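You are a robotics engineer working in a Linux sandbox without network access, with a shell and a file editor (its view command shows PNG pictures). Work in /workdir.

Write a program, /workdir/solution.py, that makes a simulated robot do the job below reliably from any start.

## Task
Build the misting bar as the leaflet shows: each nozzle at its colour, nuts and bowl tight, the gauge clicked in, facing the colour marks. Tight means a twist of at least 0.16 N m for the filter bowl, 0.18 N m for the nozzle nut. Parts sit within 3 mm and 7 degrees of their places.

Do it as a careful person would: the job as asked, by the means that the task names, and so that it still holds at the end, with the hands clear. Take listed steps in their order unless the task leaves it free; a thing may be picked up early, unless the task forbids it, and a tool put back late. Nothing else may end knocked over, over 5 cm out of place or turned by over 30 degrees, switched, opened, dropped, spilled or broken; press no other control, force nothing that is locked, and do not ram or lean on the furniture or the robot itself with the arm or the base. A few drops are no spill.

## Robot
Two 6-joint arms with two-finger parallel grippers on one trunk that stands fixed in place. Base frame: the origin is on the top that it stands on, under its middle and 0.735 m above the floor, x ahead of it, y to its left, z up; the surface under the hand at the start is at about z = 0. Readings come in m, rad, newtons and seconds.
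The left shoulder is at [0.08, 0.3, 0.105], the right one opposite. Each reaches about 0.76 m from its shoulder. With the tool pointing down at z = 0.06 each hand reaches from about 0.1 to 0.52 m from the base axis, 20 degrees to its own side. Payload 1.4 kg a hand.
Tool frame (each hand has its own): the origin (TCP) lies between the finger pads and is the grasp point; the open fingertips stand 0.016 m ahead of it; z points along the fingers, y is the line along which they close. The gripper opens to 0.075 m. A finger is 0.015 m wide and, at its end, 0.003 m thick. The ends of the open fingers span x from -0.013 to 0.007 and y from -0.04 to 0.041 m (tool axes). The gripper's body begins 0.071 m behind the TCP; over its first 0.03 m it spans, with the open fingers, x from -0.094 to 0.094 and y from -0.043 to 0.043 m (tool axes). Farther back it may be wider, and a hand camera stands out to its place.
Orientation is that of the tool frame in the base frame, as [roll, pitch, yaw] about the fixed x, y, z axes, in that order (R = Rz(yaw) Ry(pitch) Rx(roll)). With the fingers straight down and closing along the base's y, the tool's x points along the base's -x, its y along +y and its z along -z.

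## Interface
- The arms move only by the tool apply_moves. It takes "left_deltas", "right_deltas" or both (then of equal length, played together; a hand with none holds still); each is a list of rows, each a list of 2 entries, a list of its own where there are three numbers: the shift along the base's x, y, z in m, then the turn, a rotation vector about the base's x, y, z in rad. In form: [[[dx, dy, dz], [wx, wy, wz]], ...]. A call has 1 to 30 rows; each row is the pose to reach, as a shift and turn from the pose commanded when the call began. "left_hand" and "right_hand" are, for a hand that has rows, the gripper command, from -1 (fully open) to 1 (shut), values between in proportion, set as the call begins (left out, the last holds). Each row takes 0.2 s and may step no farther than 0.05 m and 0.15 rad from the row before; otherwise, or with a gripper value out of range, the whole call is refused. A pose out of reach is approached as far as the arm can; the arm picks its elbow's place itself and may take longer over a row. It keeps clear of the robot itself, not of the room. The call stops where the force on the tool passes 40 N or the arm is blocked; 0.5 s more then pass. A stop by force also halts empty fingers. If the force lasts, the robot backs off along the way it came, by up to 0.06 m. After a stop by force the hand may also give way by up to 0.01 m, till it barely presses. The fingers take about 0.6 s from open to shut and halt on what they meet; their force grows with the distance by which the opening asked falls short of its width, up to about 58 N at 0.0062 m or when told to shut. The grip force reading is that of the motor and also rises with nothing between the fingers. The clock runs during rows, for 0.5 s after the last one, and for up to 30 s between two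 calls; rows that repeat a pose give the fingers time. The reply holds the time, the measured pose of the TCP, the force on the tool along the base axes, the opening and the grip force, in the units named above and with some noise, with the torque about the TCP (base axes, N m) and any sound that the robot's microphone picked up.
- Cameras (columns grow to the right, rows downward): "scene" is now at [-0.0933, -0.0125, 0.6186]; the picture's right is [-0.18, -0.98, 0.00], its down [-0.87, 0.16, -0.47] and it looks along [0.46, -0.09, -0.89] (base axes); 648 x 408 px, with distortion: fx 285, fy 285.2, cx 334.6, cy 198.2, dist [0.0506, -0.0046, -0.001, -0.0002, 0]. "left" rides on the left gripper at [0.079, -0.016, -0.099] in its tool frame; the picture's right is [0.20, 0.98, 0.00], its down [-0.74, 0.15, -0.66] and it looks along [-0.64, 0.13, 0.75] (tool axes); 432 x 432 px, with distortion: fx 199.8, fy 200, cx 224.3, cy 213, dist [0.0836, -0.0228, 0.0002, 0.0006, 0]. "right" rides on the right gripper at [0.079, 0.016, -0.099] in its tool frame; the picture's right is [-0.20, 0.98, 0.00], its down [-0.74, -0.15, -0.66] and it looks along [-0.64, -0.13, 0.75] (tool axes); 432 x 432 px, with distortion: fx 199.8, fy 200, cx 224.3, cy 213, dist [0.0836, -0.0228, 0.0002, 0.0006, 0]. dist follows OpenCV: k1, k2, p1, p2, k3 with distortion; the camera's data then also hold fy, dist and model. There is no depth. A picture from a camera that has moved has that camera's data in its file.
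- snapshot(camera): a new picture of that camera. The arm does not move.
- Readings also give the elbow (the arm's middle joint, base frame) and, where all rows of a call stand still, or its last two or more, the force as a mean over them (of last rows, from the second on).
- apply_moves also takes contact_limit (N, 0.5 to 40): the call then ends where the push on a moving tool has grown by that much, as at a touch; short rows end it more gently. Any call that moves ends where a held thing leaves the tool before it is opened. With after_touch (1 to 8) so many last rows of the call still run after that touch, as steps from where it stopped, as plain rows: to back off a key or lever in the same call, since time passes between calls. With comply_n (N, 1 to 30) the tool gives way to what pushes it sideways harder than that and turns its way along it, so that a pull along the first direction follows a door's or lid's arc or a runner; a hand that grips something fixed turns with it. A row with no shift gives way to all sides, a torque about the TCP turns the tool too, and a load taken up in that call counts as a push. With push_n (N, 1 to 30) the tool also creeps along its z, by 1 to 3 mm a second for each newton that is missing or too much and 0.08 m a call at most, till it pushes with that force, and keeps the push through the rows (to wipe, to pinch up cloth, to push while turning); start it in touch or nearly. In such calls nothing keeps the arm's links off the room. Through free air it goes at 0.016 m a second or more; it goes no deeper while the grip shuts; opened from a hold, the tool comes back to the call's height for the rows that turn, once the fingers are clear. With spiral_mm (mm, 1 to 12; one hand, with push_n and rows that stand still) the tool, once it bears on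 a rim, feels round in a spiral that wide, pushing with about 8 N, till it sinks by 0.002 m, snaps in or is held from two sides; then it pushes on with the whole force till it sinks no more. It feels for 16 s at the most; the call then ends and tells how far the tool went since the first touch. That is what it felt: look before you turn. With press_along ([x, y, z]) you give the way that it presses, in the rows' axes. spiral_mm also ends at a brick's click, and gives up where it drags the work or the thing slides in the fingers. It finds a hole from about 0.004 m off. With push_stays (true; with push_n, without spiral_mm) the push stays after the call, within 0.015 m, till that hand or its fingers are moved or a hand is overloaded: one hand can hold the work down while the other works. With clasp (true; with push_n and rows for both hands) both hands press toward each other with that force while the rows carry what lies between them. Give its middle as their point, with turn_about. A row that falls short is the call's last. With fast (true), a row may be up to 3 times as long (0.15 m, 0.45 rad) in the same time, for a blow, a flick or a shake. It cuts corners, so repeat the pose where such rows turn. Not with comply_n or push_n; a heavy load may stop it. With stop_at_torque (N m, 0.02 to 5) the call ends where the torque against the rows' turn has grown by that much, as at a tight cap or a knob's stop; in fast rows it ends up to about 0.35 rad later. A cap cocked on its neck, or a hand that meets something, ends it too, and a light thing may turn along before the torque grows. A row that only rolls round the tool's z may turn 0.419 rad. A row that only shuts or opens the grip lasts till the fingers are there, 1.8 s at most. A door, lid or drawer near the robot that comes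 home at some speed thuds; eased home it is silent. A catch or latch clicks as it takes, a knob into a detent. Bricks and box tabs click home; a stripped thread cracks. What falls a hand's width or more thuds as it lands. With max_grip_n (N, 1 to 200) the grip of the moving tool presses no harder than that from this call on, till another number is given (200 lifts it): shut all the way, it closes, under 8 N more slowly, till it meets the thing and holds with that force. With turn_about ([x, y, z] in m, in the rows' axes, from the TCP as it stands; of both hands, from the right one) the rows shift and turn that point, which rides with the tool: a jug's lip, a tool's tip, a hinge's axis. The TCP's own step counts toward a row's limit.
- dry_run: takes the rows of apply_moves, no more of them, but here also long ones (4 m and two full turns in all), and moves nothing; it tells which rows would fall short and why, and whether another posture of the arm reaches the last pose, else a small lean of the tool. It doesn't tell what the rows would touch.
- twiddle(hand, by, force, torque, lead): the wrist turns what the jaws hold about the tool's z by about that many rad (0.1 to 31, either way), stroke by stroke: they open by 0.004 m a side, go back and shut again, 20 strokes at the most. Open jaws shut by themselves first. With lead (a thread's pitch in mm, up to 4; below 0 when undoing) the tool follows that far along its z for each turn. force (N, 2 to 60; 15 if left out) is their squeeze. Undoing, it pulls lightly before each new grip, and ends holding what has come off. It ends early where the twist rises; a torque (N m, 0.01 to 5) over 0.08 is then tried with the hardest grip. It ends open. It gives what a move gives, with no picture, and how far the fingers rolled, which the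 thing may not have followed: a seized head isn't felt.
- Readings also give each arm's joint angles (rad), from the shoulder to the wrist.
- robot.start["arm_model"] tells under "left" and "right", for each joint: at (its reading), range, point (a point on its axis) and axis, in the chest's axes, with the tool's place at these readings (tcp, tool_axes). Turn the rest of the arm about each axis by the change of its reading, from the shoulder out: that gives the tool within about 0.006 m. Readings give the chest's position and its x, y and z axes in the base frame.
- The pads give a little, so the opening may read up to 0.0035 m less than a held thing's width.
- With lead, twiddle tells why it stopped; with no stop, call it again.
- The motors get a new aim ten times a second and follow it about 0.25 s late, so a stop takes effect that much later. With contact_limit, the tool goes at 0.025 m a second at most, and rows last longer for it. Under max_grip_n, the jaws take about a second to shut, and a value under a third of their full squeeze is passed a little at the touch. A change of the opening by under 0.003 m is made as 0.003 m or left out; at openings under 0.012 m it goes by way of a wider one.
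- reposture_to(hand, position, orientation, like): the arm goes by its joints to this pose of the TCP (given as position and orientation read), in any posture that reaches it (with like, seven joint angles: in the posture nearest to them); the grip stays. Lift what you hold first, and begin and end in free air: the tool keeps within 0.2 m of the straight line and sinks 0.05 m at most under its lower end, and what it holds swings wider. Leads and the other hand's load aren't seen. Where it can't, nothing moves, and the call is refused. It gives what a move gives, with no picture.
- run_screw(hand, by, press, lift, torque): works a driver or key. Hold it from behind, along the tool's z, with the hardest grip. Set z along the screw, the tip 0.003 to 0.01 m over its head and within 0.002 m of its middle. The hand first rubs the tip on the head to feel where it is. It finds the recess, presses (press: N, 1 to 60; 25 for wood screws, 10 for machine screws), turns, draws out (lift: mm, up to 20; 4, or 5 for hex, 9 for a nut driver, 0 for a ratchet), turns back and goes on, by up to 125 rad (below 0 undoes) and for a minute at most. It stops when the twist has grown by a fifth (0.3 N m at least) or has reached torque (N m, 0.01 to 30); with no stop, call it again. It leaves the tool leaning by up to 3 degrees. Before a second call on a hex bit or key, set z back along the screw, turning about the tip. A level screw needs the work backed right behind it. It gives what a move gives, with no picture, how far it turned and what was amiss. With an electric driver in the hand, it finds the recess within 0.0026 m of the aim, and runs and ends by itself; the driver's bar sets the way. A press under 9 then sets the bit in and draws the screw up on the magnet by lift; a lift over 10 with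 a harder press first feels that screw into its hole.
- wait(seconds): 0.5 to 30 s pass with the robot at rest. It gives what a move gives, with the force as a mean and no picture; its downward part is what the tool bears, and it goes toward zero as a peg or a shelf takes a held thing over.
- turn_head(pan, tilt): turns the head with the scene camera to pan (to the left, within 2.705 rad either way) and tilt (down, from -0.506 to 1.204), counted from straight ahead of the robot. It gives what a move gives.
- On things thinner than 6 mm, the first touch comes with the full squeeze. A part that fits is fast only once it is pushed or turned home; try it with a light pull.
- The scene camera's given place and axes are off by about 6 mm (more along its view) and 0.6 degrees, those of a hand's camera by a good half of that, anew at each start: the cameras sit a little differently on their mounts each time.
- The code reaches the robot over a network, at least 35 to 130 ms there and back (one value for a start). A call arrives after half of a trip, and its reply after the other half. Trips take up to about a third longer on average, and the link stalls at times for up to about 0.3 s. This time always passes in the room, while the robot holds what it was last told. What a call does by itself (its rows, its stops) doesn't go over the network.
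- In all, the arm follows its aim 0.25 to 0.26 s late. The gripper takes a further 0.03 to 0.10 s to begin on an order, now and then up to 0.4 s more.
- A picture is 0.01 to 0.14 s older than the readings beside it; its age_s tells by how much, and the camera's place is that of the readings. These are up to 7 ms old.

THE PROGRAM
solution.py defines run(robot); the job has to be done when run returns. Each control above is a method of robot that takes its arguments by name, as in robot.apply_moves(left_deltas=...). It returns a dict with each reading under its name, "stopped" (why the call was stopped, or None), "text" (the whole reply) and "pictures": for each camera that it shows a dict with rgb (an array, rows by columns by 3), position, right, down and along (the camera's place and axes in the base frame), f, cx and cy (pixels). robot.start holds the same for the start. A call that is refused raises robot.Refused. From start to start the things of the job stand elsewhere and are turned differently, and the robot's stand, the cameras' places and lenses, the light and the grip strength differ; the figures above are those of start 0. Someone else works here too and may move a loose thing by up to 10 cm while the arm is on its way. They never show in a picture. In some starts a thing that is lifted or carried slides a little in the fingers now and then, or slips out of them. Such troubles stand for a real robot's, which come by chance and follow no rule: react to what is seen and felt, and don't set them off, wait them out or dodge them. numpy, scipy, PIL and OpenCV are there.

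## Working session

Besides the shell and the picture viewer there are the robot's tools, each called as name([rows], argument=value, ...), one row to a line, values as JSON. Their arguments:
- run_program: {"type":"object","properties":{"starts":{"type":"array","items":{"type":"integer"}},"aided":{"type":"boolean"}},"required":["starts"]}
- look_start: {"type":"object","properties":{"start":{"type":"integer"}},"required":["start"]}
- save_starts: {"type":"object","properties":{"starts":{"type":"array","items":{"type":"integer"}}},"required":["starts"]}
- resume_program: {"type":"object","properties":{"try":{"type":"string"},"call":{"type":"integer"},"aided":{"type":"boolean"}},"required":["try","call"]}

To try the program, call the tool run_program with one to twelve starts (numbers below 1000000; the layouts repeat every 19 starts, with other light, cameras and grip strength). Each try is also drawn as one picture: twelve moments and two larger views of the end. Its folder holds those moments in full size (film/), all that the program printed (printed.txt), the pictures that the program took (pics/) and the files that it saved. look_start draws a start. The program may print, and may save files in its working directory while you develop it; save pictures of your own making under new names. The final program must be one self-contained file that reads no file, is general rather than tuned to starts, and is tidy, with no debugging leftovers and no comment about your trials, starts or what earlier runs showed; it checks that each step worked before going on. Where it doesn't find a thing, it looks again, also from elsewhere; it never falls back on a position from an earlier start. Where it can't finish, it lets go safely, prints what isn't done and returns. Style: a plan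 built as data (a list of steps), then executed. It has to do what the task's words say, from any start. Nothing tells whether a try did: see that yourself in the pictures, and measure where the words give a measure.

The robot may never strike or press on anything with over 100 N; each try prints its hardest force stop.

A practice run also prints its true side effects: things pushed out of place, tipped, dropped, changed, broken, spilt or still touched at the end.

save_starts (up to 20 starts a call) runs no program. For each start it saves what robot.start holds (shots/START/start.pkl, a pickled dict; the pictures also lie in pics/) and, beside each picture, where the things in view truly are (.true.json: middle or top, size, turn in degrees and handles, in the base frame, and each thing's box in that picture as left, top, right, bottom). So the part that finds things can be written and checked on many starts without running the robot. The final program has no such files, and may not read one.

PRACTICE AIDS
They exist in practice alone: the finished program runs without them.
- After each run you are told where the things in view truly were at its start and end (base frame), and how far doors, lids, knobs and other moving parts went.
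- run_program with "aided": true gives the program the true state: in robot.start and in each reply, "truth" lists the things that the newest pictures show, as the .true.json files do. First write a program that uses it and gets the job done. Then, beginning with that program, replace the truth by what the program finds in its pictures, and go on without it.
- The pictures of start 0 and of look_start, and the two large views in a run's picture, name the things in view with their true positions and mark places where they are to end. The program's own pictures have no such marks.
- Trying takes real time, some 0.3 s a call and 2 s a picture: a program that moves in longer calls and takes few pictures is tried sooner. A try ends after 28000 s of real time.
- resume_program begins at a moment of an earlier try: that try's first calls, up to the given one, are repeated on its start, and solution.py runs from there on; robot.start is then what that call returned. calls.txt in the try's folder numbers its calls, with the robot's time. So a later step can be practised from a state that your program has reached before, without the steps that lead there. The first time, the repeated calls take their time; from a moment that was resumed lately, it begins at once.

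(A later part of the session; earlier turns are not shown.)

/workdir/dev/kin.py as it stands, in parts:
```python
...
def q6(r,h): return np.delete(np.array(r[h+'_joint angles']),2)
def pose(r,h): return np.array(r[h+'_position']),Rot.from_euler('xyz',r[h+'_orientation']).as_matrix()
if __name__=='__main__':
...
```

View /workdir/pics/v.png

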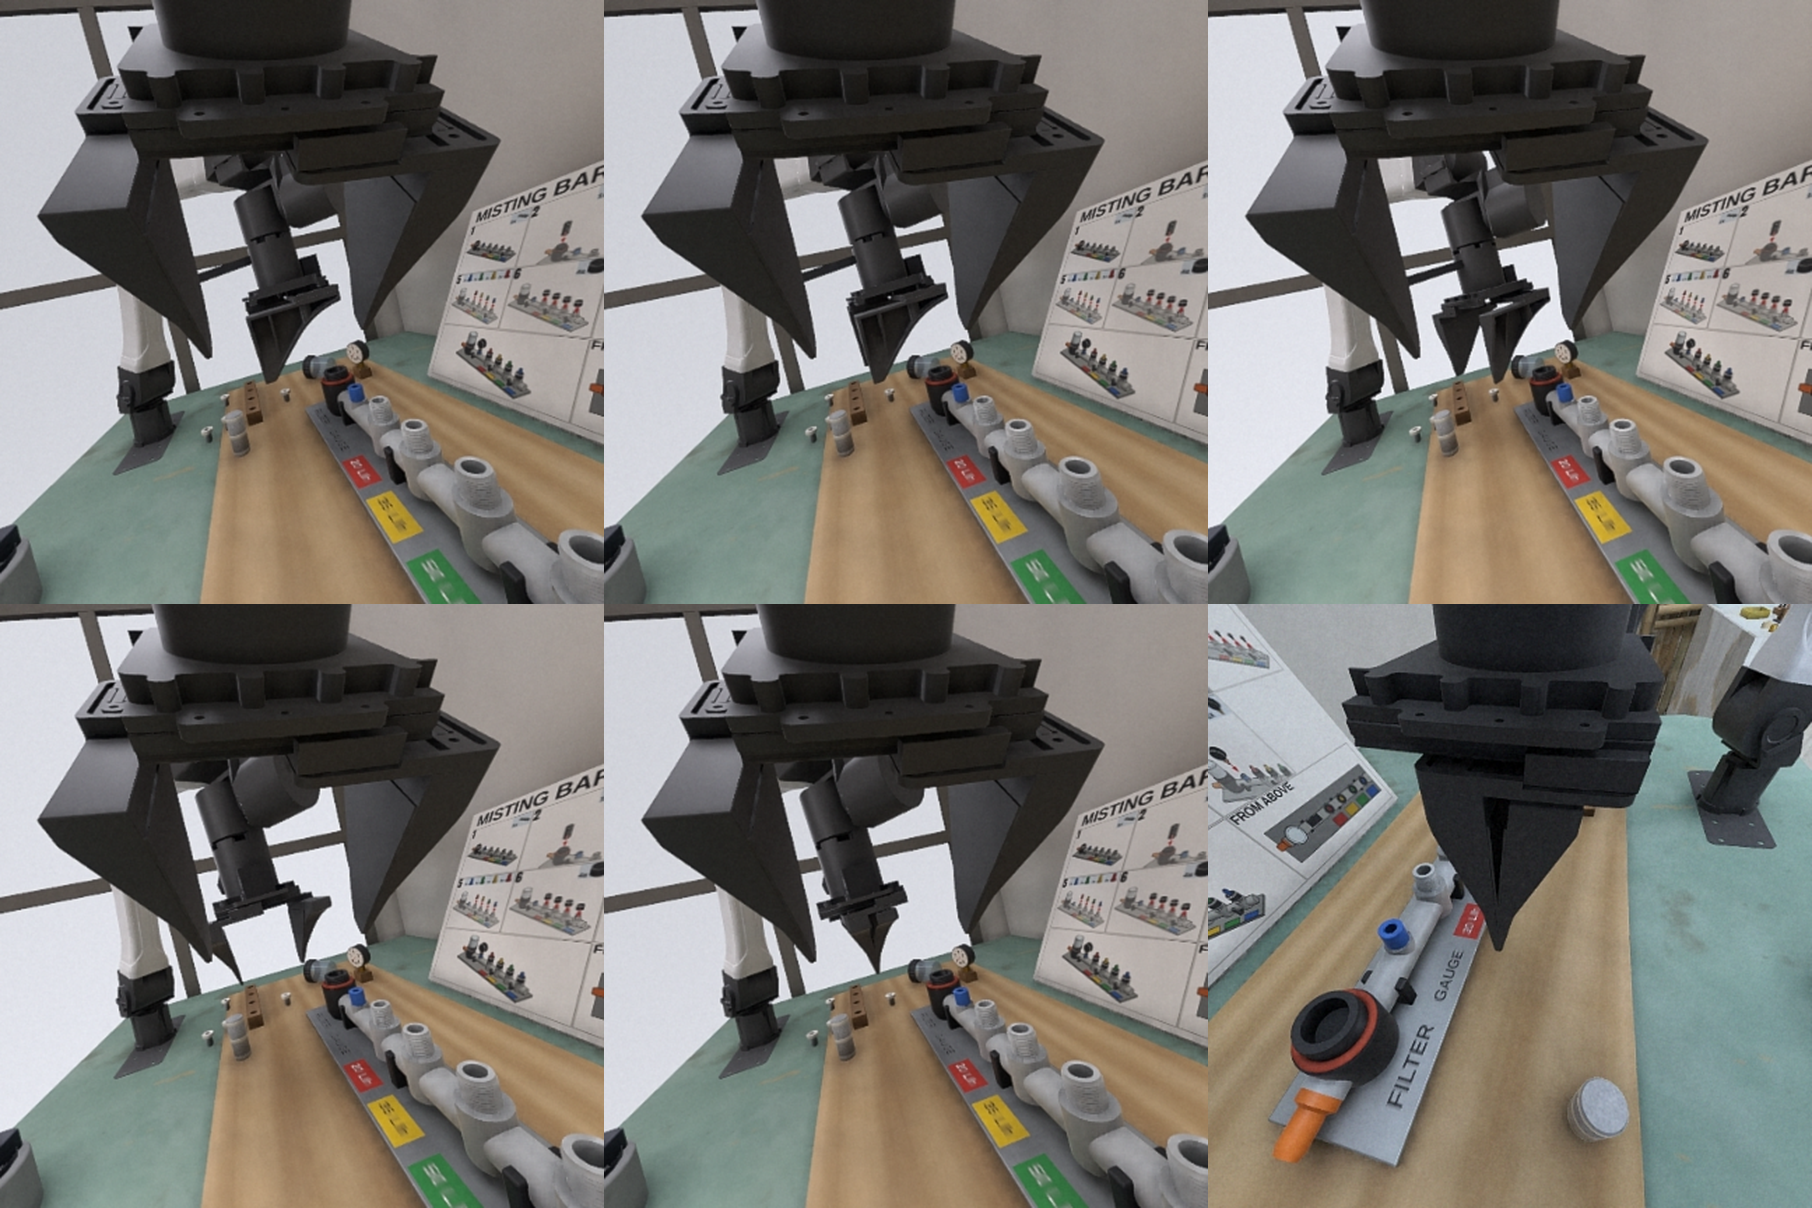

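```bash
cd /workdir; df -h . | tail -1; cat > dev/vis.py <<'E'
import numpy as np, cv2
from scipy.spatial import ConvexHull
from kin import *
X,Y,Z=np.eye(3)
PALETTE={'wood':(178,140,96),'table':(112,146,132),'rack':(140,100,68),'plate':(150,152,156),'pipe':(185,185,188),'bore':(80,80,82),
 'black':(48,47,49),'pit':(18,17,17),'hand':(48,47,48),'red':(195,60,58),'yellow':(215,178,40),'green':(55,145,72),'blue':(55,105,195),
 'orange':(215,120,50),'seal':(180,70,55),'white':(215,213,208),'mesh':(140,140,145),'glass':(128,138,146),'brass':(150,110,25),'none':(128,128,128)}
NAMES=list(PALETTE); MAT={n:i for i,n in enumerate(NAMES)}; COL=np.array([PALETTE[n] for n in NAMES],float)
def unit(v): return v/np.maximum(np.linalg.norm(v,axis=-1,keepdims=True),1e-12)
def frame(a):
    u=unit(np.cross(a,X if abs(a[0])<0.9 else Y)); return np.array([u,np.cross(a,u),a]).T
def lathe(profile,at=(0,0,0),axis=Z):
    return [('round',(np.array(at)+axis*z0)*1e-3,axis,(z1-z0)*1e-3,d0*5e-4,d1*5e-4,m) for z0,z1,d0,d1,m in profile]
def box(x,y,z,m): return [('hull',np.array([[a,b,c] for a in x for b in y for c in z])*1e-3,m)]
def hull(P,m): return [('hull',np.array(P)*1e-3,m)]
class Model:
    def __init__(s,pieces):
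        r=[p for p in pieces if p[0]=='round']; h=[p for p in pieces if p[0]=='hull']
        s.C=np.array([p[1] for p in r]).reshape(-1,3); s.A=np.array([p[2] for p in r]).reshape(-1,3)
        s.H,s.R0,s.R1=(np.array([p[k] for p in r]) for k in (3,4,5))
        s.F=[frame(a) for a in s.A]
        s.mat=np.array([MAT[p[-1]] for p in r+h]); s.planes=[]; s.lines=[]
        t=np.linspace(0,2*np.pi,12,endpoint=False); ring=np.c_[np.cos(t),np.sin(t),0*t]
        s.points=[np.r_[c+r0*ring@F.T,c+a*H+r1*ring@F.T] for c,a,H,r0,r1,F in zip(s.C,s.A,s.H,s.R0,s.R1,s.F)]
        for k,p in enumerate(h):
            ch=ConvexHull(p[1]); s.planes.append(np.unique(ch.equations.round(9),axis=0)); s.points.append(p[1])
            for i,nb in enumerate(ch.neighbors):
                for j in nb[nb>i]:
                    if ch.equations[i,:3]@ch.equations[j,:3]<0.999:
                        a,b=np.intersect1d(ch.simplices[i],ch.simplices[j]); s.lines.append((len(r)+k,p[1][a],p[1][b]))
        s.mid=np.array([(P.min(0)+P.max(0))/2 for P in s.points]); s.rad=np.array([np.linalg.norm(P-m,axis=1).max() for P,m in zip(s.points,s.mid)])*1.02
    def cast(s,o,d):
        n=len(d); best=np.full(n,np.inf); idx=np.full(n,-1); nor=np.zeros((n,3))
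        v=s.mid-o; along=d@v.T
        near=((v*v).sum(1)-along**2<s.rad**2)&(along>-s.rad)
        for k in np.flatnonzero(near.any(0)):
            i=np.flatnonzero(near[:,k]); D=d[i]
            with np.errstate(all='ignore'):
                if k<len(s.H):
                    a=s.A[k]; w=o-s.C[k]; wz=w@a; dz=D@a; g=(s.R1[k]-s.R0[k])/s.H[k]; r=s.R0[k]+g*wz
                    A=1-dz*dz*(1+g*g); B=D@w-wz*dz-r*g*dz; C=w@w-wz*wz-r*r
                    t=(-B-np.sqrt(B*B-A*C))/A; z=wz+t*dz; t[~((z>=0)&(z<=s.H[k]))]=np.inf
                    N=unit(w+t[:,None]*D-z[:,None]*a)-g*a
                    if not 0<=wz<=s.H[k]:
                        zc,rc,sg=(0,s.R0[k],-1) if wz<0 else (s.H[k],s.R1[k],1)
                        tc=(zc-wz)/dz; cap=((w+tc[:,None]*D-zc*a)**2).sum(1)<rc*rc
                        t[cap]=tc[cap]; N[cap]=sg*a
                else:
                    E=s.planes[k-len(s.H)]; den=D@E[:,:3].T; T=-(E[:,:3]@o+E[:,3])/den
                    ent=np.where(den<0,T,-np.inf); t=ent.max(1); N=E[ent.argmax(1),:3]
                    t[t>np.where(den>0,T,np.inf).min(1)]=np.inf
            ok=(t>0)&(t<best[i]); i=i[ok]; best[i]=t[ok]; idx[i]=k; nor[i]=N[ok]
        return best,idx,unit(nor)
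    def edges(s,o,gap):
        out=[]; lines=list(s.lines)
        for k,(c,a,H,r0,r1,F) in enumerate(zip(s.C,s.A,s.H,s.R0,s.R1,s.F)):
            step=gap*np.linalg.norm(c-o)
            for z,r in ((0,r0),(H,r1))[int(H<2e-4):]:
                t=np.linspace(0,2*np.pi,int(2*np.pi*r/step)+8,endpoint=False)[:,None]
                out.append((k,c+z*a+r*(np.cos(t)*F[:,0]+np.sin(t)*F[:,1]),np.cos(t)*F[:,1]-np.sin(t)*F[:,0]))
            w=(o-c)@F; m=(r0+(r1-r0)/H*w[2])/max(np.hypot(w[0],w[1]),1e-9)
            if abs(m)<1 and H>1e-3:
                for t in np.arctan2(w[1],w[0])+np.array([-1,1])*np.arccos(m):
                    u=np.cos(t)*F[:,0]+np.sin(t)*F[:,1]; lines.append((k,c+r0*u,c+H*a+r1*u))
        for k,a,b in lines:
            L=np.linalg.norm(b-a)
            if L<1e-3: continue
            n=min(int(L/(gap*np.linalg.norm((a+b)/2-o))/(1+L/0.15))+1,60); t=(np.arange(n)[:,None]+0.5)/n
            out.append((k,a+t*(b-a),np.tile((b-a)/L,(n,1))))
        return np.concatenate([np.full(len(P),k) for k,P,T in out]),np.concatenate([P for k,P,T in out]),np.concatenate([T for k,P,T in out])
class Body:
    def __init__(s,model,p,R=None): s.model=model; s.p=np.array(p,float); s.R=np.eye(3) if R is None else R
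class View:
    def __init__(s,pic,c=None,R=None):
        s.img=pic['rgb'].astype(np.float32)
        s.f=np.array([pic['f'],pic['fy']]); s.c0=np.array([pic['cx'],pic['cy']]); s.dist=np.array(pic['dist'],float)
        s.p=np.array(pic['position'],float) if c is None else c
        s.R=Rot.from_matrix(np.array([pic['right'],pic['down'],pic['along']]).T).as_matrix() if R is None else R
    def bend(s,n):
        k1,k2,p1,p2=s.dist[:4]; x,y=n[...,0],n[...,1]; r=np.minimum(x*x+y*y,3.0); g=1+k1*r+k2*r*r
        return np.stack([x*g+2*p1*x*y+p2*(r+2*x*x),y*g+p1*(r+2*y*y)+2*p2*x*y],-1)
    def pixel(s,P):
        L=(P-s.p)@s.R
        return s.bend(L[...,:2]/np.maximum(L[...,2:],1e-4))*s.f+s.c0
    def ray(s,uv):
        m=(np.asarray(uv,float)-s.c0)/s.f; n=m.copy()
        for _ in range(5): n+=m-s.bend(n)
        return unit(np.concatenate([n,np.ones_like(n[...,:1])],-1)@s.R.T)
    def onz(s,uv,z):
        d=s.ray(uv); return s.p+d*((z-s.p[2])/d[...,2:])
    def inside(s,uv,m=3):
        return (uv>m).all(-1)&(uv<np.array(s.img.shape[1::-1])-1-m).all(-1)
    def sample(s,uv):
        uv=uv.astype(np.float32); return cv2.remap(s.img,uv[...,0],uv[...,1],cv2.INTER_LINEAR,borderMode=cv2.BORDER_REPLICATE)
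    def cast(s,bodies,uv):
        d=s.ray(uv); n=len(d)
        t=np.where(d[:,2]<-1e-3,-s.p[2]/np.minimum(d[:,2],-1e-3),9.0); mat=np.where(t<9,MAT['table'],MAT['none']); who=np.full(n,-1); piece=np.full(n,-1); N=np.tile(Z,(n,1))
        for j,b in enumerate(bodies):
            tb,k,nb=b.model.cast((s.p-b.p)@b.R,d@b.R); ok=tb<t
            t[ok]=tb[ok]; mat[ok]=b.model.mat[k[ok]]; who[ok]=j; piece[ok]=k[ok]; N[ok]=nb[ok]@b.R.T
        return t,who,piece,mat,N
def shade(mat,N): return COL[mat]*(0.72+0.28*N[:,2:])
def outline(v,body,world,gap=3.0,off=1.2):
    k,P,T=body.model.edges((v.p-body.p)@body.R,gap/v.f[0])
    W=body.p+P@body.R.T; uv=v.pixel(W); ok=v.inside(uv,5)
    k,P,W,T,uv=k[ok],P[ok],W[ok],T[ok],uv[ok]
    t=unit(v.pixel(W+1e-4*T@body.R.T)-uv); n=np.c_[-t[:,1],t[:,0]]; m=len(k)
    bodies=[body]+[b for b in world if b is not body]
    d,who,piece,mat,N=(x.reshape(4,m,*x.shape[1:]) for x in v.cast(bodies,np.concatenate([uv+e*n for e in (-0.15,0.15,-off,off)])))
    dist=np.linalg.norm(W-v.p,axis=1)
    own=((who[:2]==0)&(piece[:2]==k)&(abs(d[:2]-dist)<0.004+0.01*dist)).any(0)&(d[:2].min(0)>dist-0.004-0.01*dist)
    a,b=shade(mat[2],N[2]),shade(mat[3],N[3])
    sharp=(mat[0]!=mat[1])|((N[0]*N[1]).sum(1)<0.5)
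    ok=own&sharp&(mat[0]==mat[2])&(mat[1]==mat[3])&(np.linalg.norm(a-b,axis=1)>22)&(mat!=MAT['hand']).all(0)&(mat!=MAT['none']).all(0)
    return dict(P=P[ok],n=n[ok],a=a[ok],b=b[ok],k=k[ok],ma=mat[2][ok],mb=mat[3][ok])
def mix(c):
    m=c.mean(-1,keepdims=True); return c-0.55*m
def seek(v,body,o,reach):
    uv=v.pixel(body.p+o['P']@body.R.T); n=o['n']; t=np.c_[n[:,1],-n[:,0]]
    s=np.arange(-reach-2,reach+2.01,0.5); G=uv[:,None]+s[None,:,None]*n[:,None]
    prof=(v.sample(G)+v.sample(G+t[:,None])+v.sample(G-t[:,None]))/3
    e=mix(o['b']-o['a']); size=np.linalg.norm(e,axis=1,keepdims=True); e=e/size
    D=mix(prof[:,4:]-prof[:,:-4]); s=s[2:-2]
    g=(D*e[:,None]).sum(2); cos=g/(np.linalg.norm(D,axis=2)+3)
    mid=mix((prof[:,4:]+prof[:,:-4])/2); want=mix((o['a']+o['b'])/2)[:,None]
    like=np.exp(-((mid-want)**2).sum(2)/(2*(22+0.3*size)**2))
    score=np.minimum(g/size,0.8)*np.clip(cos,0,1)**2*like*np.exp(-0.7*(s/reach)**2)
    peak=np.zeros_like(g,bool); peak[:,2:-2]=(g[:,2:-2]>=g[:,1:-3])&(g[:,2:-2]>=g[:,3:-1])
    score=score*peak; i=np.clip(score.argmax(1),2,len(s)-3); r=np.arange(len(i))
    g0,g1,g2=g[r,i-2],g[r,i],g[r,i+2]
    at=s[i]+np.clip(0.5*(g2-g0)/np.maximum(2*g1-g0-g2,1e-3),-0.5,0.5)
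    return uv+at[:,None]*n,np.clip(score[r,i]/0.3,0,1)*np.clip(g1/15,0,1)
def lever(v,W,n):
    uv=v.pixel(W); return uv,np.stack([((v.pixel(W+1e-5*e)-uv)*n).sum(1)/1e-5 for e in np.eye(3)],1)
def draw(v,items,scale=3,crop=None):
    im=cv2.resize(np.clip(v.img,0,255).astype(np.uint8),None,fx=scale,fy=scale,interpolation=cv2.INTER_CUBIC)
    for uv,c in items:
        for u in uv: cv2.circle(im,tuple(int(x) for x in np.round(((u+.5)*scale-.5)*8)),9,c,-1,cv2.LINE_AA,3)
    return im
def render(v,bodies,step=1):
    h,w=v.img.shape[:2]; uv=np.stack(np.meshgrid(np.arange(0,w,step),np.arange(0,h,step)),-1)
    t,who,piece,mat,N=v.cast(bodies,uv.reshape(-1,2)); return shade(mat,N).reshape(*uv.shape[:2],3).astype(np.uint8)
E
cat > dev/geo.py <<'E'
from vis import *
G=dict(lx0=-50.,lx1=-26.,lw=21.,pz=17.,px0=-55.,px1=35.,py0=-195.,py1=185.,tz=75.,tid=12.,tod=19.,sz=60.,sd=26.,gy=57.,gz=70.,gd=15.,gid=6.5,gz0=56.,fy=120.,fz=79.,fid=25.,fod=35.,oz=66.,od=44.,fd=46.,cz=40.,cd=22.,ly=0.)
def bar(g=G):
    g=type('g',(),g)
    p=box((g.px0,g.px1),(g.py0,g.py1),(9,g.pz),'plate')
    p+=lathe([(-175,100,g.cd,g.cd,'pipe'),(-195,-180,27,27,'pipe'),(140,152,24,24,'pipe'),(152,160,22,22,'orange'),(160,193,16,14,'orange')],(0,0,g.cz),Y)
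    for i,c in enumerate(('red','yellow','green','blue')):
        y=-55*i
        p+=box((g.lx0,g.lx1),(y+g.ly-g.lw,y+g.ly+g.lw),(g.pz,g.pz+.1),c)
        p+=lathe([(26,g.sz,g.sd,g.sd,'pipe'),(g.sz,g.tz,g.tod,g.tod,'pipe'),(g.tz,g.tz+.05,g.tid,g.tid,'bore')],(0,y,0))
    p+=lathe([(45,g.gz0,17,17,'pipe'),(g.gz0,g.gz,g.gd,g.gd,'blue'),(g.gz,g.gz+.05,g.gid,g.gid,'pit')],(0,g.gy,0))
    p+=lathe([(20,g.oz-3,g.fd,g.fd,'black'),(g.oz-3,g.oz,g.od,g.od-2,'seal'),(g.oz,g.fz,g.fod,g.fod,'black'),(g.fz,g.fz+.05,g.fid,g.fid,'pit')],(0,g.fy,0))
    for y in (85,-27.5,-137.5): p+=box((-19,-11),(y-4,y+4),(17,46),'black')+box((11,19),(y-4,y+4),(17,46),'black')
    return Model(p)
def board():
    return Model(box((-165,165),(-430,430),(0,9),'wood'))
def hand(w):
    w=w*500
    p=box((-85,-3),(-52,52),(-135,-68),'hand')
    for s in (-1,1):
        p+=hull([(-4,s*w,17),(4,s*w,17),(-4,s*(w+3),17),(4,s*(w+3),17),(9,s*w,-10),(12,s*(w-1),-68),(12,s*(w+24),-55),(12,s*(w+24),-68),(-85,s*(w-1),-68),(-85,s*(w+24),-68),(-30,s*w,-15)],'hand')
    return Model(p)
def gains(img):
    x=img[::4,::4].reshape(-1,3)+1; a=np.log(x[:,0]/x[:,1]); b=np.log(x[:,1]/x[:,2])
    m=(a>.13)&(a<.36)&(b>.2)&(b<.6)&(x[:,1]>60)
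    return (COL[MAT['wood']]/np.median(x[m],0)).astype(np.float32) if m.sum()>100 else np.ones(3,np.float32)
E
cat > dev/t1.py <<'E'
import pickle,time
from geo import *
np.set_printoptions(precision=4,suppress=True,linewidth=200)
L=pickle.load(open('/workdir/runs/003_start0/log.pkl','rb'))
B=Body(bar(),[.38,-.015,0]); Bo=Body(board(),[.355,-.02,0])
ims=[]
for i in (0,2,21,22):
    e=L[i]; v=View(e['pic']); v.img*=gains(v.img); h=e['cam']; H=Body(hand(e['r'][h+'_width']),*pose(e['r'],h))
    t=time.time(); o=outline(v,B,[Bo,H]); print(time.time()-t,len(o['P']))
    ims.append(np.vstack([draw(v,[(v.pixel(B.p+o['P']),(255,0,255))],1),render(v,[B,Bo,H])]))
cv2.imwrite('/workdir/pics/v.png',np.hstack(ims)[...,::-1])
E
cd dev; python3 t1.py
```

```text
/dev/vda        252G  1.7G   80G   3% /
0.026310205459594727 536
0.02214813232421875 815
0.024224281311035156 899
0.016480207443237305 545
```

View /workdir/pics/v.png

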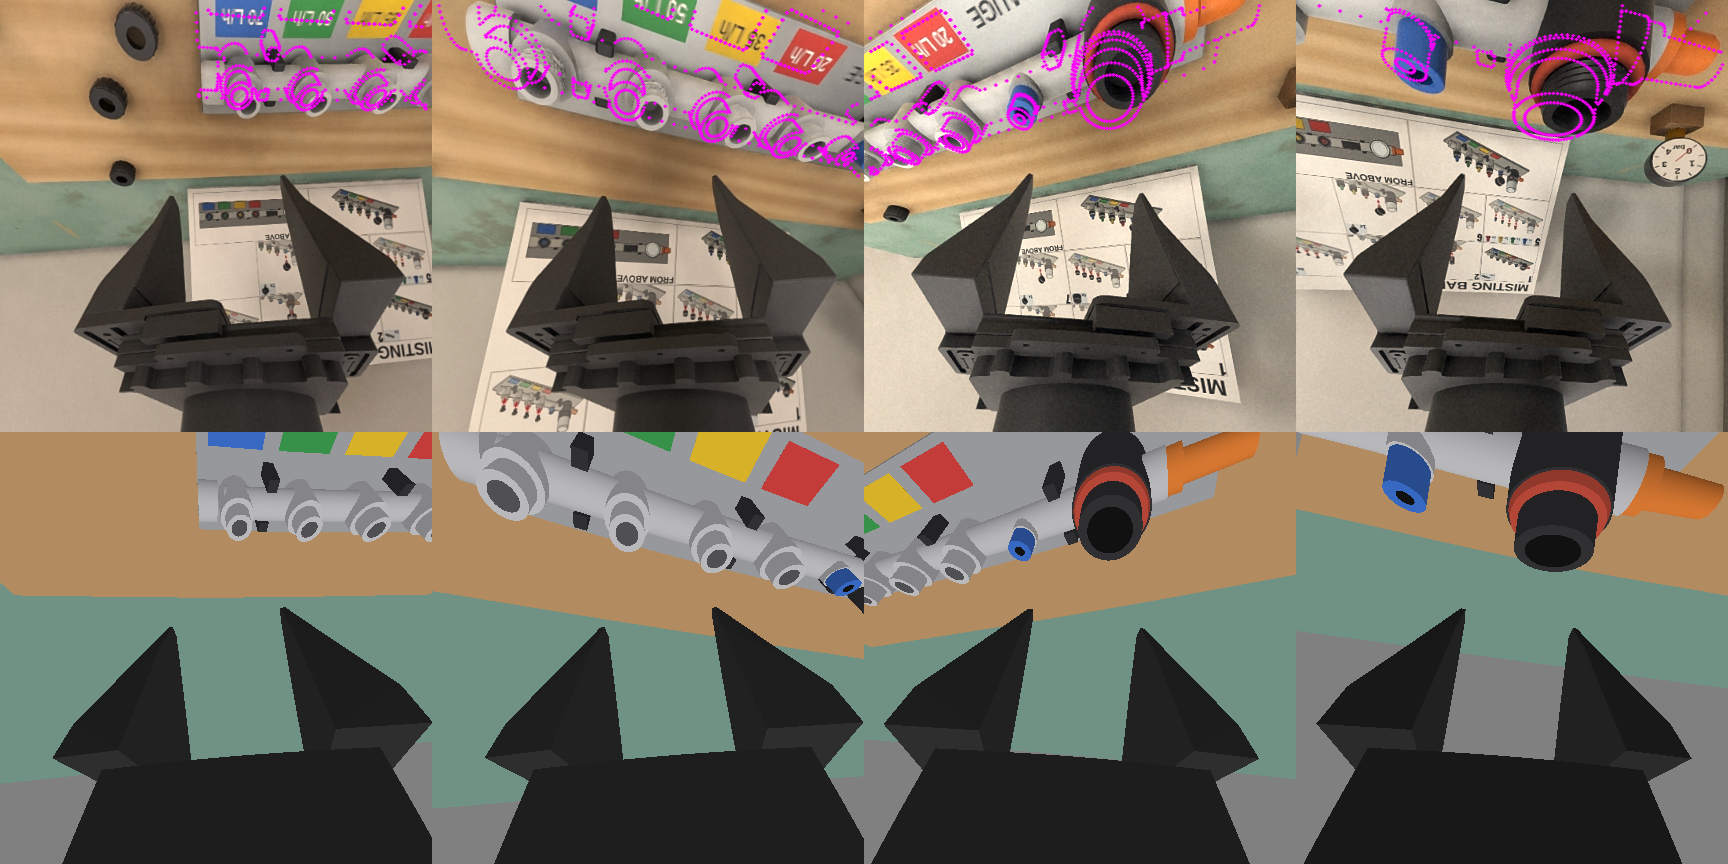

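```bash
cd /workdir
cd dev; cat >> vis.py <<'E'
def slide(v,sets,reach,step=2,off=2.0):
    uv=np.concatenate([v.pixel(b.p+o['P']@b.R.T) for b,o in sets]); n,a,b=(np.concatenate([o[k] for _,o in sets]) for k in 'nab')
    e=mix(b-a); size=np.linalg.norm(e,axis=1); pick=np.argsort(-size*np.random.default_rng(0).uniform(.3,1,len(size)))[:300]
    uv,n,a,b,e,size=uv[pick],n[pick],a[pick],b[pick],e[pick],size[pick]
    g=np.arange(-reach,reach+.1,step); S=np.stack(np.meshgrid(g,g),-1).reshape(-1,1,2)
    A,B=mix(v.sample(S+uv-off*n)),mix(v.sample(S+uv+off*n)); D=B-A
    g=(D*e).sum(2)/size; like=np.exp(-(((A+B)/2-mix(a+b)/2)**2).sum(2)/(2*(22+0.3*size)**2))
    sc=(np.clip(g/size,0,.7)*np.clip(g/(np.linalg.norm(D,axis=2)+3),0,1)**2*like).mean(1)
    sc=sc*np.exp(-.1*(S[:,0]**2).sum(1)/reach**2)
    return S[sc.argmax(),0],uv.mean(0),sc.max()
def turn_between(a,b):
    c=np.cross(a,b); s=np.linalg.norm(c)
    return rv(c/max(s,1e-12)*np.arctan2(s,a@b))
def fitcam(v,bodies,world,reaches=(12,8,6,4,3,2,2),coarse=32,st=.008,sr=.05):
    p0,R0=v.p.copy(),v.R.copy()
    if coarse:
        S,c,sc=slide(v,[(b,outline(v,b,world)) for b in bodies],coarse); v.R=turn_between(v.ray(c+S),v.ray(c))@v.R
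    for reach in reaches:
        O=[outline(v,b,world) for b in bodies]; E=[seek(v,b,o,reach) for b,o in zip(bodies,O) if len(o['P'])]
        W=np.concatenate([b.p+o['P']@b.R.T for b,o in zip(bodies,O)]); n=np.concatenate([o['n'] for o in O]); e=np.concatenate([x[0] for x in E]); w0=np.concatenate([x[1] for x in E])
        for it in range(4):
            uv,g=lever(v,W,n); r=((e-uv)*n).sum(1); J=-np.c_[g,np.cross(W-v.p,g)]
            c=max(reach/(3+it),.5); w=w0/(1+(r/c)**2)**2/(c*c*4)
            Pr=np.diag([st**-2]*3+[sr**-2]*3); x0=np.r_[p0-v.p,lg(R0@v.R.T)]
            Hh=J.T@(J*w[:,None])+Pr; x=np.linalg.solve(Hh,J.T@(w*r)+Pr@x0)
            v.p=v.p+x[:3]; v.R=rv(x[3:])@v.R
    return dict(O=O,e=e,w=w0,r=r,J=J,W=W,n=n,q=(w0*(abs(r)<1)).mean(),H=Hh)
E
cat > t2.py <<'E'
import pickle,time,sys,json,os
from geo import *
import geo
np.set_printoptions(precision=4,suppress=True,linewidth=200)
BAR={0:(.38,-.015),1:(.38,-.065),2:(.33,-.065),3:(.33,.035)}
V=[]
for run,s in [('003_start0',0)]+[(f'004_start{s}',s) for s in range(4)]:
    for i,e in enumerate(pickle.load(open(f'/workdir/runs/{run}/log.pkl','rb'))):
        if e['tag'] in('bar','cal'):
            v=View(e['pic']); v.img*=gains(v.img); h=e['cam']
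            v.hp,v.hR=pose(e['r'],h); v.cp,v.cR=v.hR.T@(v.p-v.hp),v.hR.T@v.R; v.s=s; v.e=e; v.run=run; v.i=i; V.append(v)
HM=hand(.075); BM=board(); g=dict(G)
if os.path.exists('g.json'): g.update(json.load(open('g.json')))
def world(v,M):
    b=np.r_[BAR[v.s],0]; R=v.R@v.cR.T
    return Body(M,b),Body(BM,b+[-.025,-.005,0]),Body(HM,v.p-R@v.cp,R)
keys=list(G)
def moved(M,M2,o):
    # displacement of sample points when the model changes
    D=np.zeros_like(o['P']); nr=len(M.H)
    for k in np.unique(o['k']):
        m=o['k']==k; P=o['P'][m]
        if k<nr:
            w=P-M.C[k]; z=w@M.A[k]; u=unit(w-z[:,None]*M.A[k]); t=(z/M.H[k])[:,None]
            D[m]=M2.C[k]+t*M2.H[k]*M2.A[k]+u*(M2.R0[k]+t*(M2.R1[k]-M2.R0[k]))-P
        else:
            a,b=M.points[k].min(0),M.points[k].max(0); a2,b2=M2.points[k].min(0),M2.points[k].max(0)
            D[m]=a2+(P-a)/(b-a)*(b2-a2)-P
    return D
for rnd in range(int(sys.argv[1])):
    M=bar(g); M2=[bar({**g,k:g[k]+.1}) for k in keys]
    A=np.eye(len(keys))*.5; bb=np.zeros(len(keys)); qs=[]
    for v in V:
        B,Bo,H=world(v,M)
        f=fitcam(v,[B,Bo],[B,Bo,H],**(dict(reaches=(12,8,6,4,4)) if rnd==0 else dict(reaches=(5,4) if rnd<3 else (3,2.5),coarse=0,st=.02,sr=.1)))
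        v.fit=f; qs.append(f['q']); o=f['O'][0]; n=len(o['P'])
        if f['q']<0.2: continue
        uv,gr=lever(v,f['W'],f['n']); Jg=np.zeros((len(gr),len(keys)))
        Jg[:n]=np.stack([(moved(M,m2,o)*gr[:n]).sum(1)/.1 for m2 in M2],1)
        c=2. if rnd<3 else .8; w=f['w']/(1+(f['r']/c)**2); J=f['J']; Hc=np.linalg.inv(J.T@(J*w[:,None])+np.eye(6)); K=Jg.T@(J*w[:,None])
        A+=Jg.T@(Jg*w[:,None])-K@Hc@K.T; bb+=Jg.T@(w*f['r'])-K@Hc@(J.T@(w*f['r']))
    d=np.linalg.solve(A,bb)
    for k,x in zip(keys,d): g[k]+=float(x)
    print(rnd,np.percentile(qs,[5,25,50,75]),{k:round(x,1) for k,x in g.items()},flush=True)
json.dump(g,open('g.json','w'))
pickle.dump([dict(run=v.run,i=v.i,s=v.s,h=v.e['cam'],r=v.e['r'],p=v.p,R=v.R,cp=v.cp,cR=v.cR,q=v.fit['q'],H=v.fit['H']) for v in V],open('cal.pkl','wb'))
ims=[draw(v,[(v.pixel(v.fit['W']),(255,0,255))],2)[:520] for v in [V[i] for i in (2,3,7,8)]]
cv2.imwrite('/workdir/pics/v.png',np.vstack([np.hstack(ims[:2]),np.hstack(ims[2:])])[::-1,::-1,::-1])
E
export OMP_NUM_THREADS=1; time python3 t2.py 7
```

```text
0 [0.1978 0.3558 0.4395 0.4899] {'lx0': -48.9, 'lx1': -25.4, 'lw': 20.7, 'pz': 17.9, 'px0': -52.7, 'px1': 35.2, 'py0': -195.5, 'py1': 183.6, 'tz': 75.6, 'tid': 11.8, 'tod': 18.7, 'sz': 60.8, 'sd': 25.5, 'gy': 58.6, 'gz': 70.9, 'gd': 16.3, 'gid': 6.5, 'gz0': 55.9, 'fy': 120.9, 'fz': 78.6, 'fid': 24.4, 'fod': 34.8, 'oz': 67.0, 'od': 44.1, 'fd': 45.3, 'cz': 40.9, 'cd': 22.0, 'ly': 0.1}
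1 [0.2279 0.4664 0.5211 0.5566] {'lx0': -48.3, 'lx1': -25.0, 'lw': 20.6, 'pz': 18.5, 'px0': -51.5, 'px1': 35.5, 'py0': -196.5, 'py1': 182.8, 'tz': 76.0, 'tid': 11.8, 'tod': 18.7, 'sz': 61.5, 'sd': 25.2, 'gy': 59.1, 'gz': 71.4, 'gd': 17.3, 'gid': 7.8, 'gz0': 56.3, 'fy': 121.9, 'fz': 78.1, 'fid': 23.9, 'fod': 34.7, 'oz': 67.2, 'od': 43.9, 'fd': 44.9, 'cz': 41.5, 'cd': 22.3, 'ly': 0.1}
2 [0.278  0.5078 0.5528 0.5808] {'lx0': -47.8, 'lx1': -24.4, 'lw': 20.6, 'pz': 18.6, 'px0': -50.9, 'px1': 36.1, 'py0': -197.1, 'py1': 182.3, 'tz': 76.2, 'tid': 11.9, 'tod': 18.7, 'sz': 61.9, 'sd': 25.0, 'gy': 59.0, 'gz': 71.6, 'gd': 17.4, 'gid': 8.2, 'gz0': 56.5, 'fy': 123.0, 'fz': 77.4, 'fid': 24.2, 'fod': 34.5, 'oz': 66.8, 'od': 43.9, 'fd': 44.5, 'cz': 42.0, 'cd': 22.5, 'ly': 0.0}
3 [0.3058 0.5191 0.5582 0.5846] {'lx0': -47.4, 'lx1': -24.1, 'lw': 20.6, 'pz': 18.3, 'px0': -50.5, 'px1': 36.4, 'py0': -197.4, 'py1': 182.0, 'tz': 76.1, 'tid': 11.9, 'tod': 18.6, 'sz': 62.0, 'sd': 24.8, 'gy': 59.0, 'gz': 71.5, 'gd': 17.4, 'gid': 8.2, 'gz0': 56.4, 'fy': 123.6, 'fz': 77.0, 'fid': 24.1, 'fod': 34.5, 'oz': 66.5, 'od': 44.0, 'fd': 44.5, 'cz': 42.0, 'cd': 22.4, 'ly': -0.0}
4 [0.3336 0.5261 0.5616 0.5863] {'lx0': -47.1, 'lx1': -23.7, 'lw': 20.6, 'pz': 18.0, 'px0': -50.2, 'px1': 37.0, 'py0': -197.6, 'py1': 181.7, 'tz': 76.0, 'tid': 11.9, 'tod': 18.5, 'sz': 62.0, 'sd': 24.7, 'gy': 58.9, 'gz': 71.4, 'gd': 17.4, 'gid': 8.3, 'gz0': 56.4, 'fy': 124.1, 'fz': 76.5, 'fid': 23.9, 'fod': 34.6, 'oz': 66.3, 'od': 44.1, 'fd': 44.6, 'cz': 42.1, 'cd': 22.5, 'ly': -0.0}
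5 [0.3918 0.5333 0.5658 0.5916] {'lx0': -46.8, 'lx1': -23.3, 'lw': 20.6, 'pz': 17.7, 'px0': -49.9, 'px1': 37.5, 'py0': -197.7, 'py1': 181.0, 'tz': 75.9, 'tid': 11.9, 'tod': 18.5, 'sz': 62.0, 'sd': 24.6, 'gy': 58.9, 'gz': 71.4, 'gd': 17.4, 'gid': 8.3, 'gz0': 56.4, 'fy': 124.5, 'fz': 76.2, 'fid': 23.8, 'fod': 34.7, 'oz': 66.1, 'od': 44.2, 'fd': 44.8, 'cz': 42.1, 'cd': 22.6, 'ly': -0.0}
6 [0.4476 0.5429 0.5727 0.5998] {'lx0': -46.5, 'lx1': -23.0, 'lw': 20.6, 'pz': 17.4, 'px0': -49.6, 'px1': 38.0, 'py0': -197.7, 'py1': 179.9, 'tz': 75.8, 'tid': 11.9, 'tod': 18.5, 'sz': 62.0, 'sd': 24.5, 'gy': 58.9, 'gz': 71.3, 'gd': 17.4, 'gid': 8.3, 'gz0': 56.4, 'fy': 124.7, 'fz': 75.9, 'fid': 23.7, 'fod': 34.7, 'oz': 66.0, 'od': 44.2, 'fd': 45.0, 'cz': 42.1, 'cd': 22.7, 'ly': -0.1}
real	1m48.065s
user	1m44.264s
sys	0m1.989s
```

View /workdir/pics/v.png

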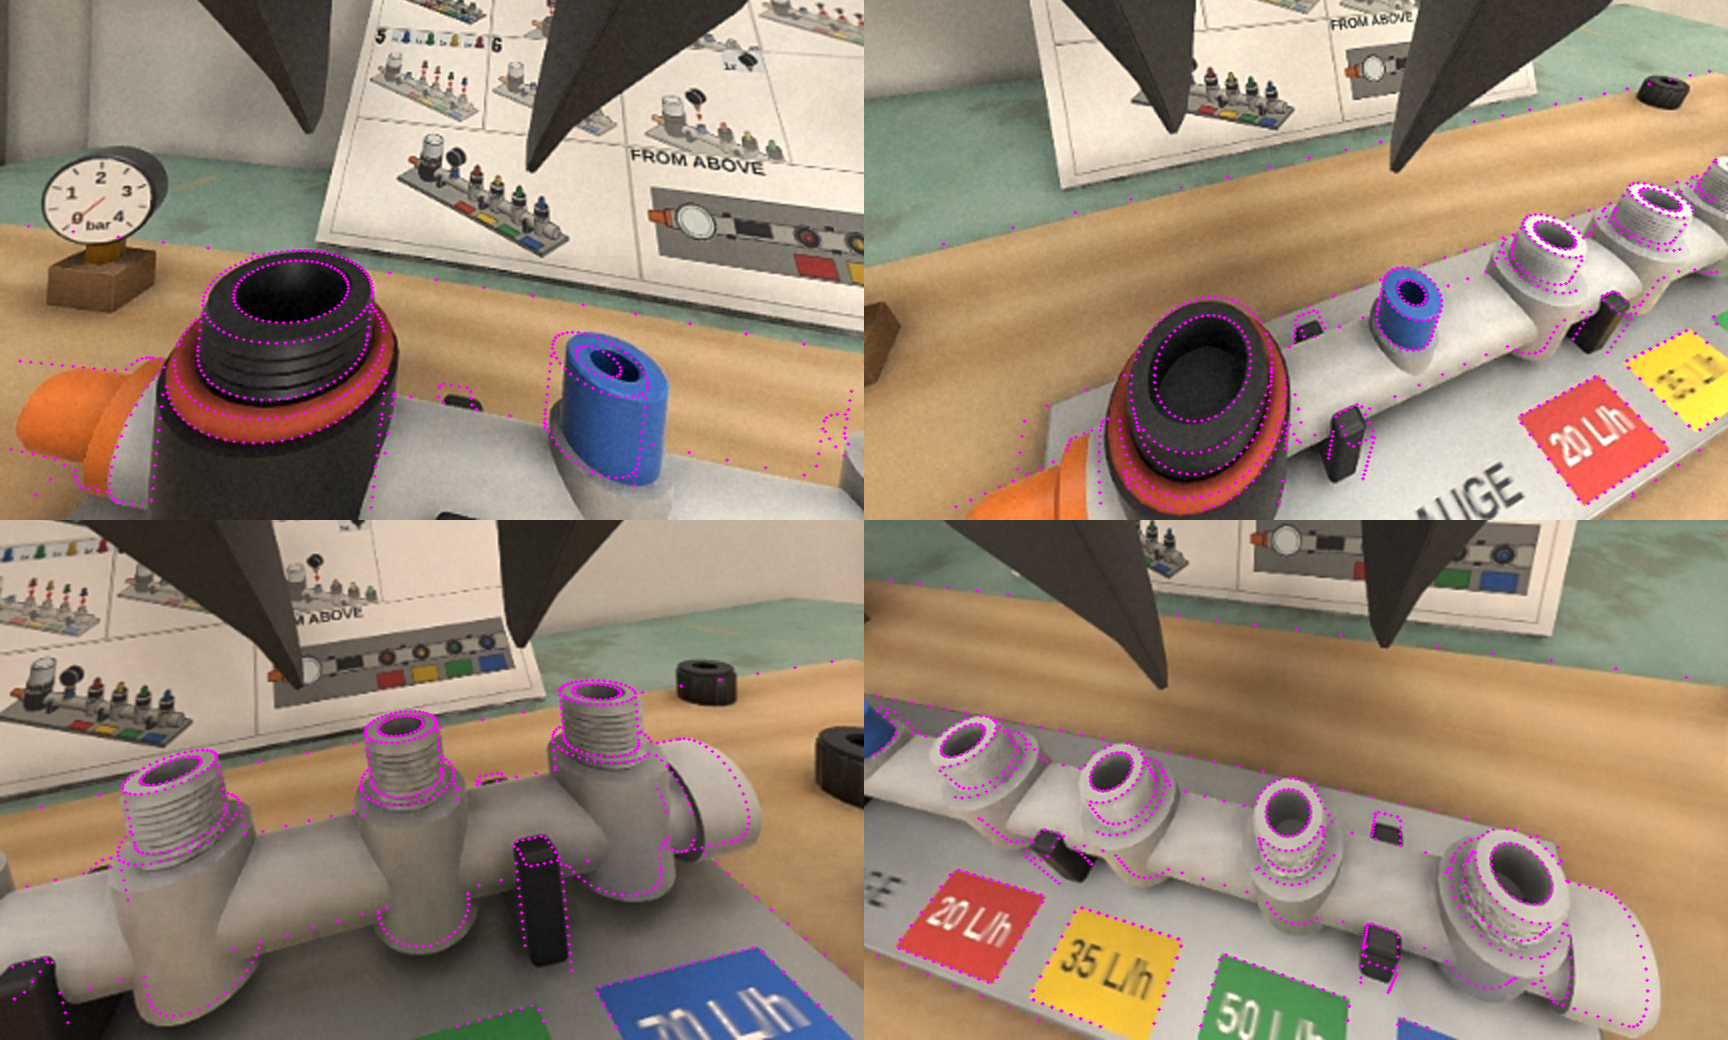

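```bash
cd /workdir/dev; python3 - <<'E'
import re
s=open('geo.py').read()
a=s.index('G=dict'); b=s.index('def hand')
s=s[:a]+'''G=dict(lx0=-45.,lx1=-21.,lw=20.6,pz=16.5,px0=-49.,px1=41.,py0=-198.,py1=175.,tz=75.5,tid=11.9,tod=18.5,sz=60.,sd=28.,sd0=24.,s0=27.,gy=59.,gz=71.,gd=17.4,gid=8.3,gz0=56.,gs=19.,fy=125.,fz=75.,fid=23.8,fod=34.7,oz=65.,oz0=62.,od=44.2,od1=42.,fd=45.,fd0=45.,f0=20.,cz=42.,cd=22.7,ly=0.,kx0=12.,kx1=18.,kw=3.,kz=46.,k1=88.,k2=-27.5,k3=-137.5,e0=-197.,e1=-181.,ed=28.,i0=154.,i1=162.,i2=190.,id0=22.,id1=16.,id2=15.,bx0=-185.,bx1=145.,by0=-435.,by1=425.)
def bar(g=G):
    g=type('g',(),g)
    p=box((g.px0,g.px1),(g.py0,g.py1),(9,g.pz),'plate')
    p+=lathe([(-181,g.i0,g.cd,g.cd,'pipe'),(g.e0,g.e1,g.ed,g.ed,'pipe'),(g.i0,g.i1,g.id0,g.id0,'orange'),(g.i1,g.i2,g.id1,g.id2,'orange')],(0,0,g.cz),Y)
    for i,c in enumerate(('red','yellow','green','blue')):
        y=-55*i
        p+=box((g.lx0,g.lx1),(y+g.ly-g.lw,y+g.ly+g.lw),(g.pz,g.pz+.1),c)
        p+=lathe([(g.s0,g.sz,g.sd0,g.sd,'pipe'),(g.sz,g.tz,g.tod,g.tod,'pipe'),(g.tz,g.tz+.05,g.tid,g.tid,'bore')],(0,y,0))
    p+=lathe([(45,g.gz0,g.gs,g.gs,'pipe'),(g.gz0,g.gz,g.gd,g.gd,'blue'),(g.gz,g.gz+.05,g.gid,g.gid,'pit')],(0,g.gy,0))
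    p+=lathe([(g.f0,g.oz0,g.fd0,g.fd,'black'),(g.oz0,g.oz,g.od,g.od1,'seal'),(g.oz,g.fz,g.fod,g.fod,'black'),(g.fz,g.fz+.05,g.fid,g.fid,'pit')],(0,g.fy,0))
    for y in (g.k1,g.k2,g.k3): p+=box((-g.kx1,-g.kx0),(y-g.kw,y+g.kw),(17,g.kz),'black')+box((g.kx0,g.kx1),(y-g.kw,y+g.kw),(17,g.kz),'black')
    p+=box((g.bx0,g.bx1),(g.by0,g.by1),(0,9),'wood')
    return Model(p)
'''+s[b:]
open('geo.py','w').write(s)
s=open('t2.py').read()
s=s.replace("BAR={0:(.38,-.015),1:(.38,-.065),2:(.33,-.065),3:(.33,.035)}","BAR={0:(.375,-.015),1:(.375,-.065),2:(.325,-.065),3:(.325,.035)}")
s=s.replace("BM=board(); ","").replace("Body(BM,b+[-.025,-.005,0]),","").replace("B,Bo,H=","B,H=").replace("[B,Bo],[B,Bo,H]","[B],[B,H]").replace("A=np.eye(len(keys))*.5","A=np.eye(len(keys))*.5")
s=s.replace("d=np.linalg.solve(A,bb)","d=np.linalg.solve(A,bb)*1.5").replace("    print(rnd,","    if rnd%4==3: print(rnd,")
open('t2.py','w').write(s)
E
rm g.json; export OMP_NUM_THREADS=1; time python3 t2.py 12
```

```text
3 [0.5134 0.6047 0.6326 0.6804] {'lx0': -46.3, 'lx1': -22.8, 'lw': 20.6, 'pz': 16.8, 'px0': -49.5, 'px1': 38.2, 'py0': -197.7, 'py1': 174.1, 'tz': 75.4, 'tid': 11.9, 'tod': 18.6, 'sz': 57.5, 'sd': 29.5, 'sd0': 26.0, 's0': 27.7, 'gy': 59.0, 'gz': 71.0, 'gd': 17.4, 'gid': 8.3, 'gz0': 56.0, 'gs': 21.3, 'fy': 125.8, 'fz': 75.3, 'fid': 24.1, 'fod': 34.4, 'oz': 63.8, 'oz0': 62.3, 'od': 44.4, 'od1': 45.2, 'fd': 47.9, 'fd0': 44.6, 'f0': 20.0, 'cz': 40.1, 'cd': 24.6, 'ly': -0.0, 'kx0': 3.9, 'kx1': 16.2, 'kw': 4.3, 'kz': 45.0, 'k1': 86.4, 'k2': -27.6, 'k3': -137.6, 'e0': -197.8, 'e1': -180.8, 'ed': 28.6, 'i0': 155.2, 'i1': 161.2, 'i2': 185.3, 'id0': 23.3, 'id1': 17.1, 'id2': 13.1, 'bx0': -180.8, 'bx1': 138.2, 'by0': -428.0, 'by1': 404.2}
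7 [0.517  0.6068 0.6358 0.6799] {'lx0': -46.3, 'lx1': -22.8, 'lw': 20.6, 'pz': 16.8, 'px0': -49.5, 'px1': 38.2, 'py0': -197.7, 'py1': 174.3, 'tz': 75.4, 'tid': 11.9, 'tod': 18.6, 'sz': 57.5, 'sd': 29.5, 'sd0': 26.4, 's0': 28.7, 'gy': 59.0, 'gz': 71.0, 'gd': 17.4, 'gid': 8.3, 'gz0': 56.0, 'gs': 21.3, 'fy': 125.8, 'fz': 75.4, 'fid': 24.2, 'fod': 34.0, 'oz': 63.6, 'oz0': 62.3, 'od': 44.0, 'od1': 45.3, 'fd': 48.0, 'fd0': 44.4, 'f0': 19.9, 'cz': 40.1, 'cd': 24.7, 'ly': -0.0, 'kx0': 0.3, 'kx1': 16.2, 'kw': 4.3, 'kz': 45.0, 'k1': 86.4, 'k2': -27.6, 'k3': -137.6, 'e0': -197.7, 'e1': -180.8, 'ed': 28.7, 'i0': 155.3, 'i1': 161.1, 'i2': 185.4, 'id0': 23.3, 'id1': 17.1, 'id2': 13.1, 'bx0': -180.7, 'bx1': 138.2, 'by0': -428.0, 'by1': 404.2}
11 [0.5367 0.608  0.636  0.6779] {'lx0': -46.3, 'lx1': -22.8, 'lw': 20.6, 'pz': 16.8, 'px0': -49.5, 'px1': 38.3, 'py0': -197.7, 'py1': 174.7, 'tz': 75.4, 'tid': 11.9, 'tod': 18.6, 'sz': 57.5, 'sd': 29.5, 'sd0': 26.7, 's0': 29.0, 'gy': 59.0, 'gz': 71.0, 'gd': 17.4, 'gid': 8.3, 'gz0': 56.0, 'gs': 21.3, 'fy': 125.8, 'fz': 75.4, 'fid': 24.2, 'fod': 33.9, 'oz': 63.6, 'oz0': 62.2, 'od': 43.9, 'od1': 45.3, 'fd': 48.0, 'fd0': 44.4, 'f0': 19.8, 'cz': 40.1, 'cd': 24.7, 'ly': -0.0, 'kx0': 0.7, 'kx1': 16.2, 'kw': 4.3, 'kz': 45.0, 'k1': 86.4, 'k2': -27.6, 'k3': -137.6, 'e0': -197.7, 'e1': -180.8, 'ed': 28.7, 'i0': 155.2, 'i1': 161.1, 'i2': 184.8, 'id0': 23.3, 'id1': 17.2, 'id2': 13.1, 'bx0': -180.7, 'bx1': 138.3, 'by0': -428.0, 'by1': 404.2}
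real	3m10.773s
user	3m7.564s
sys	0m1.800s
```

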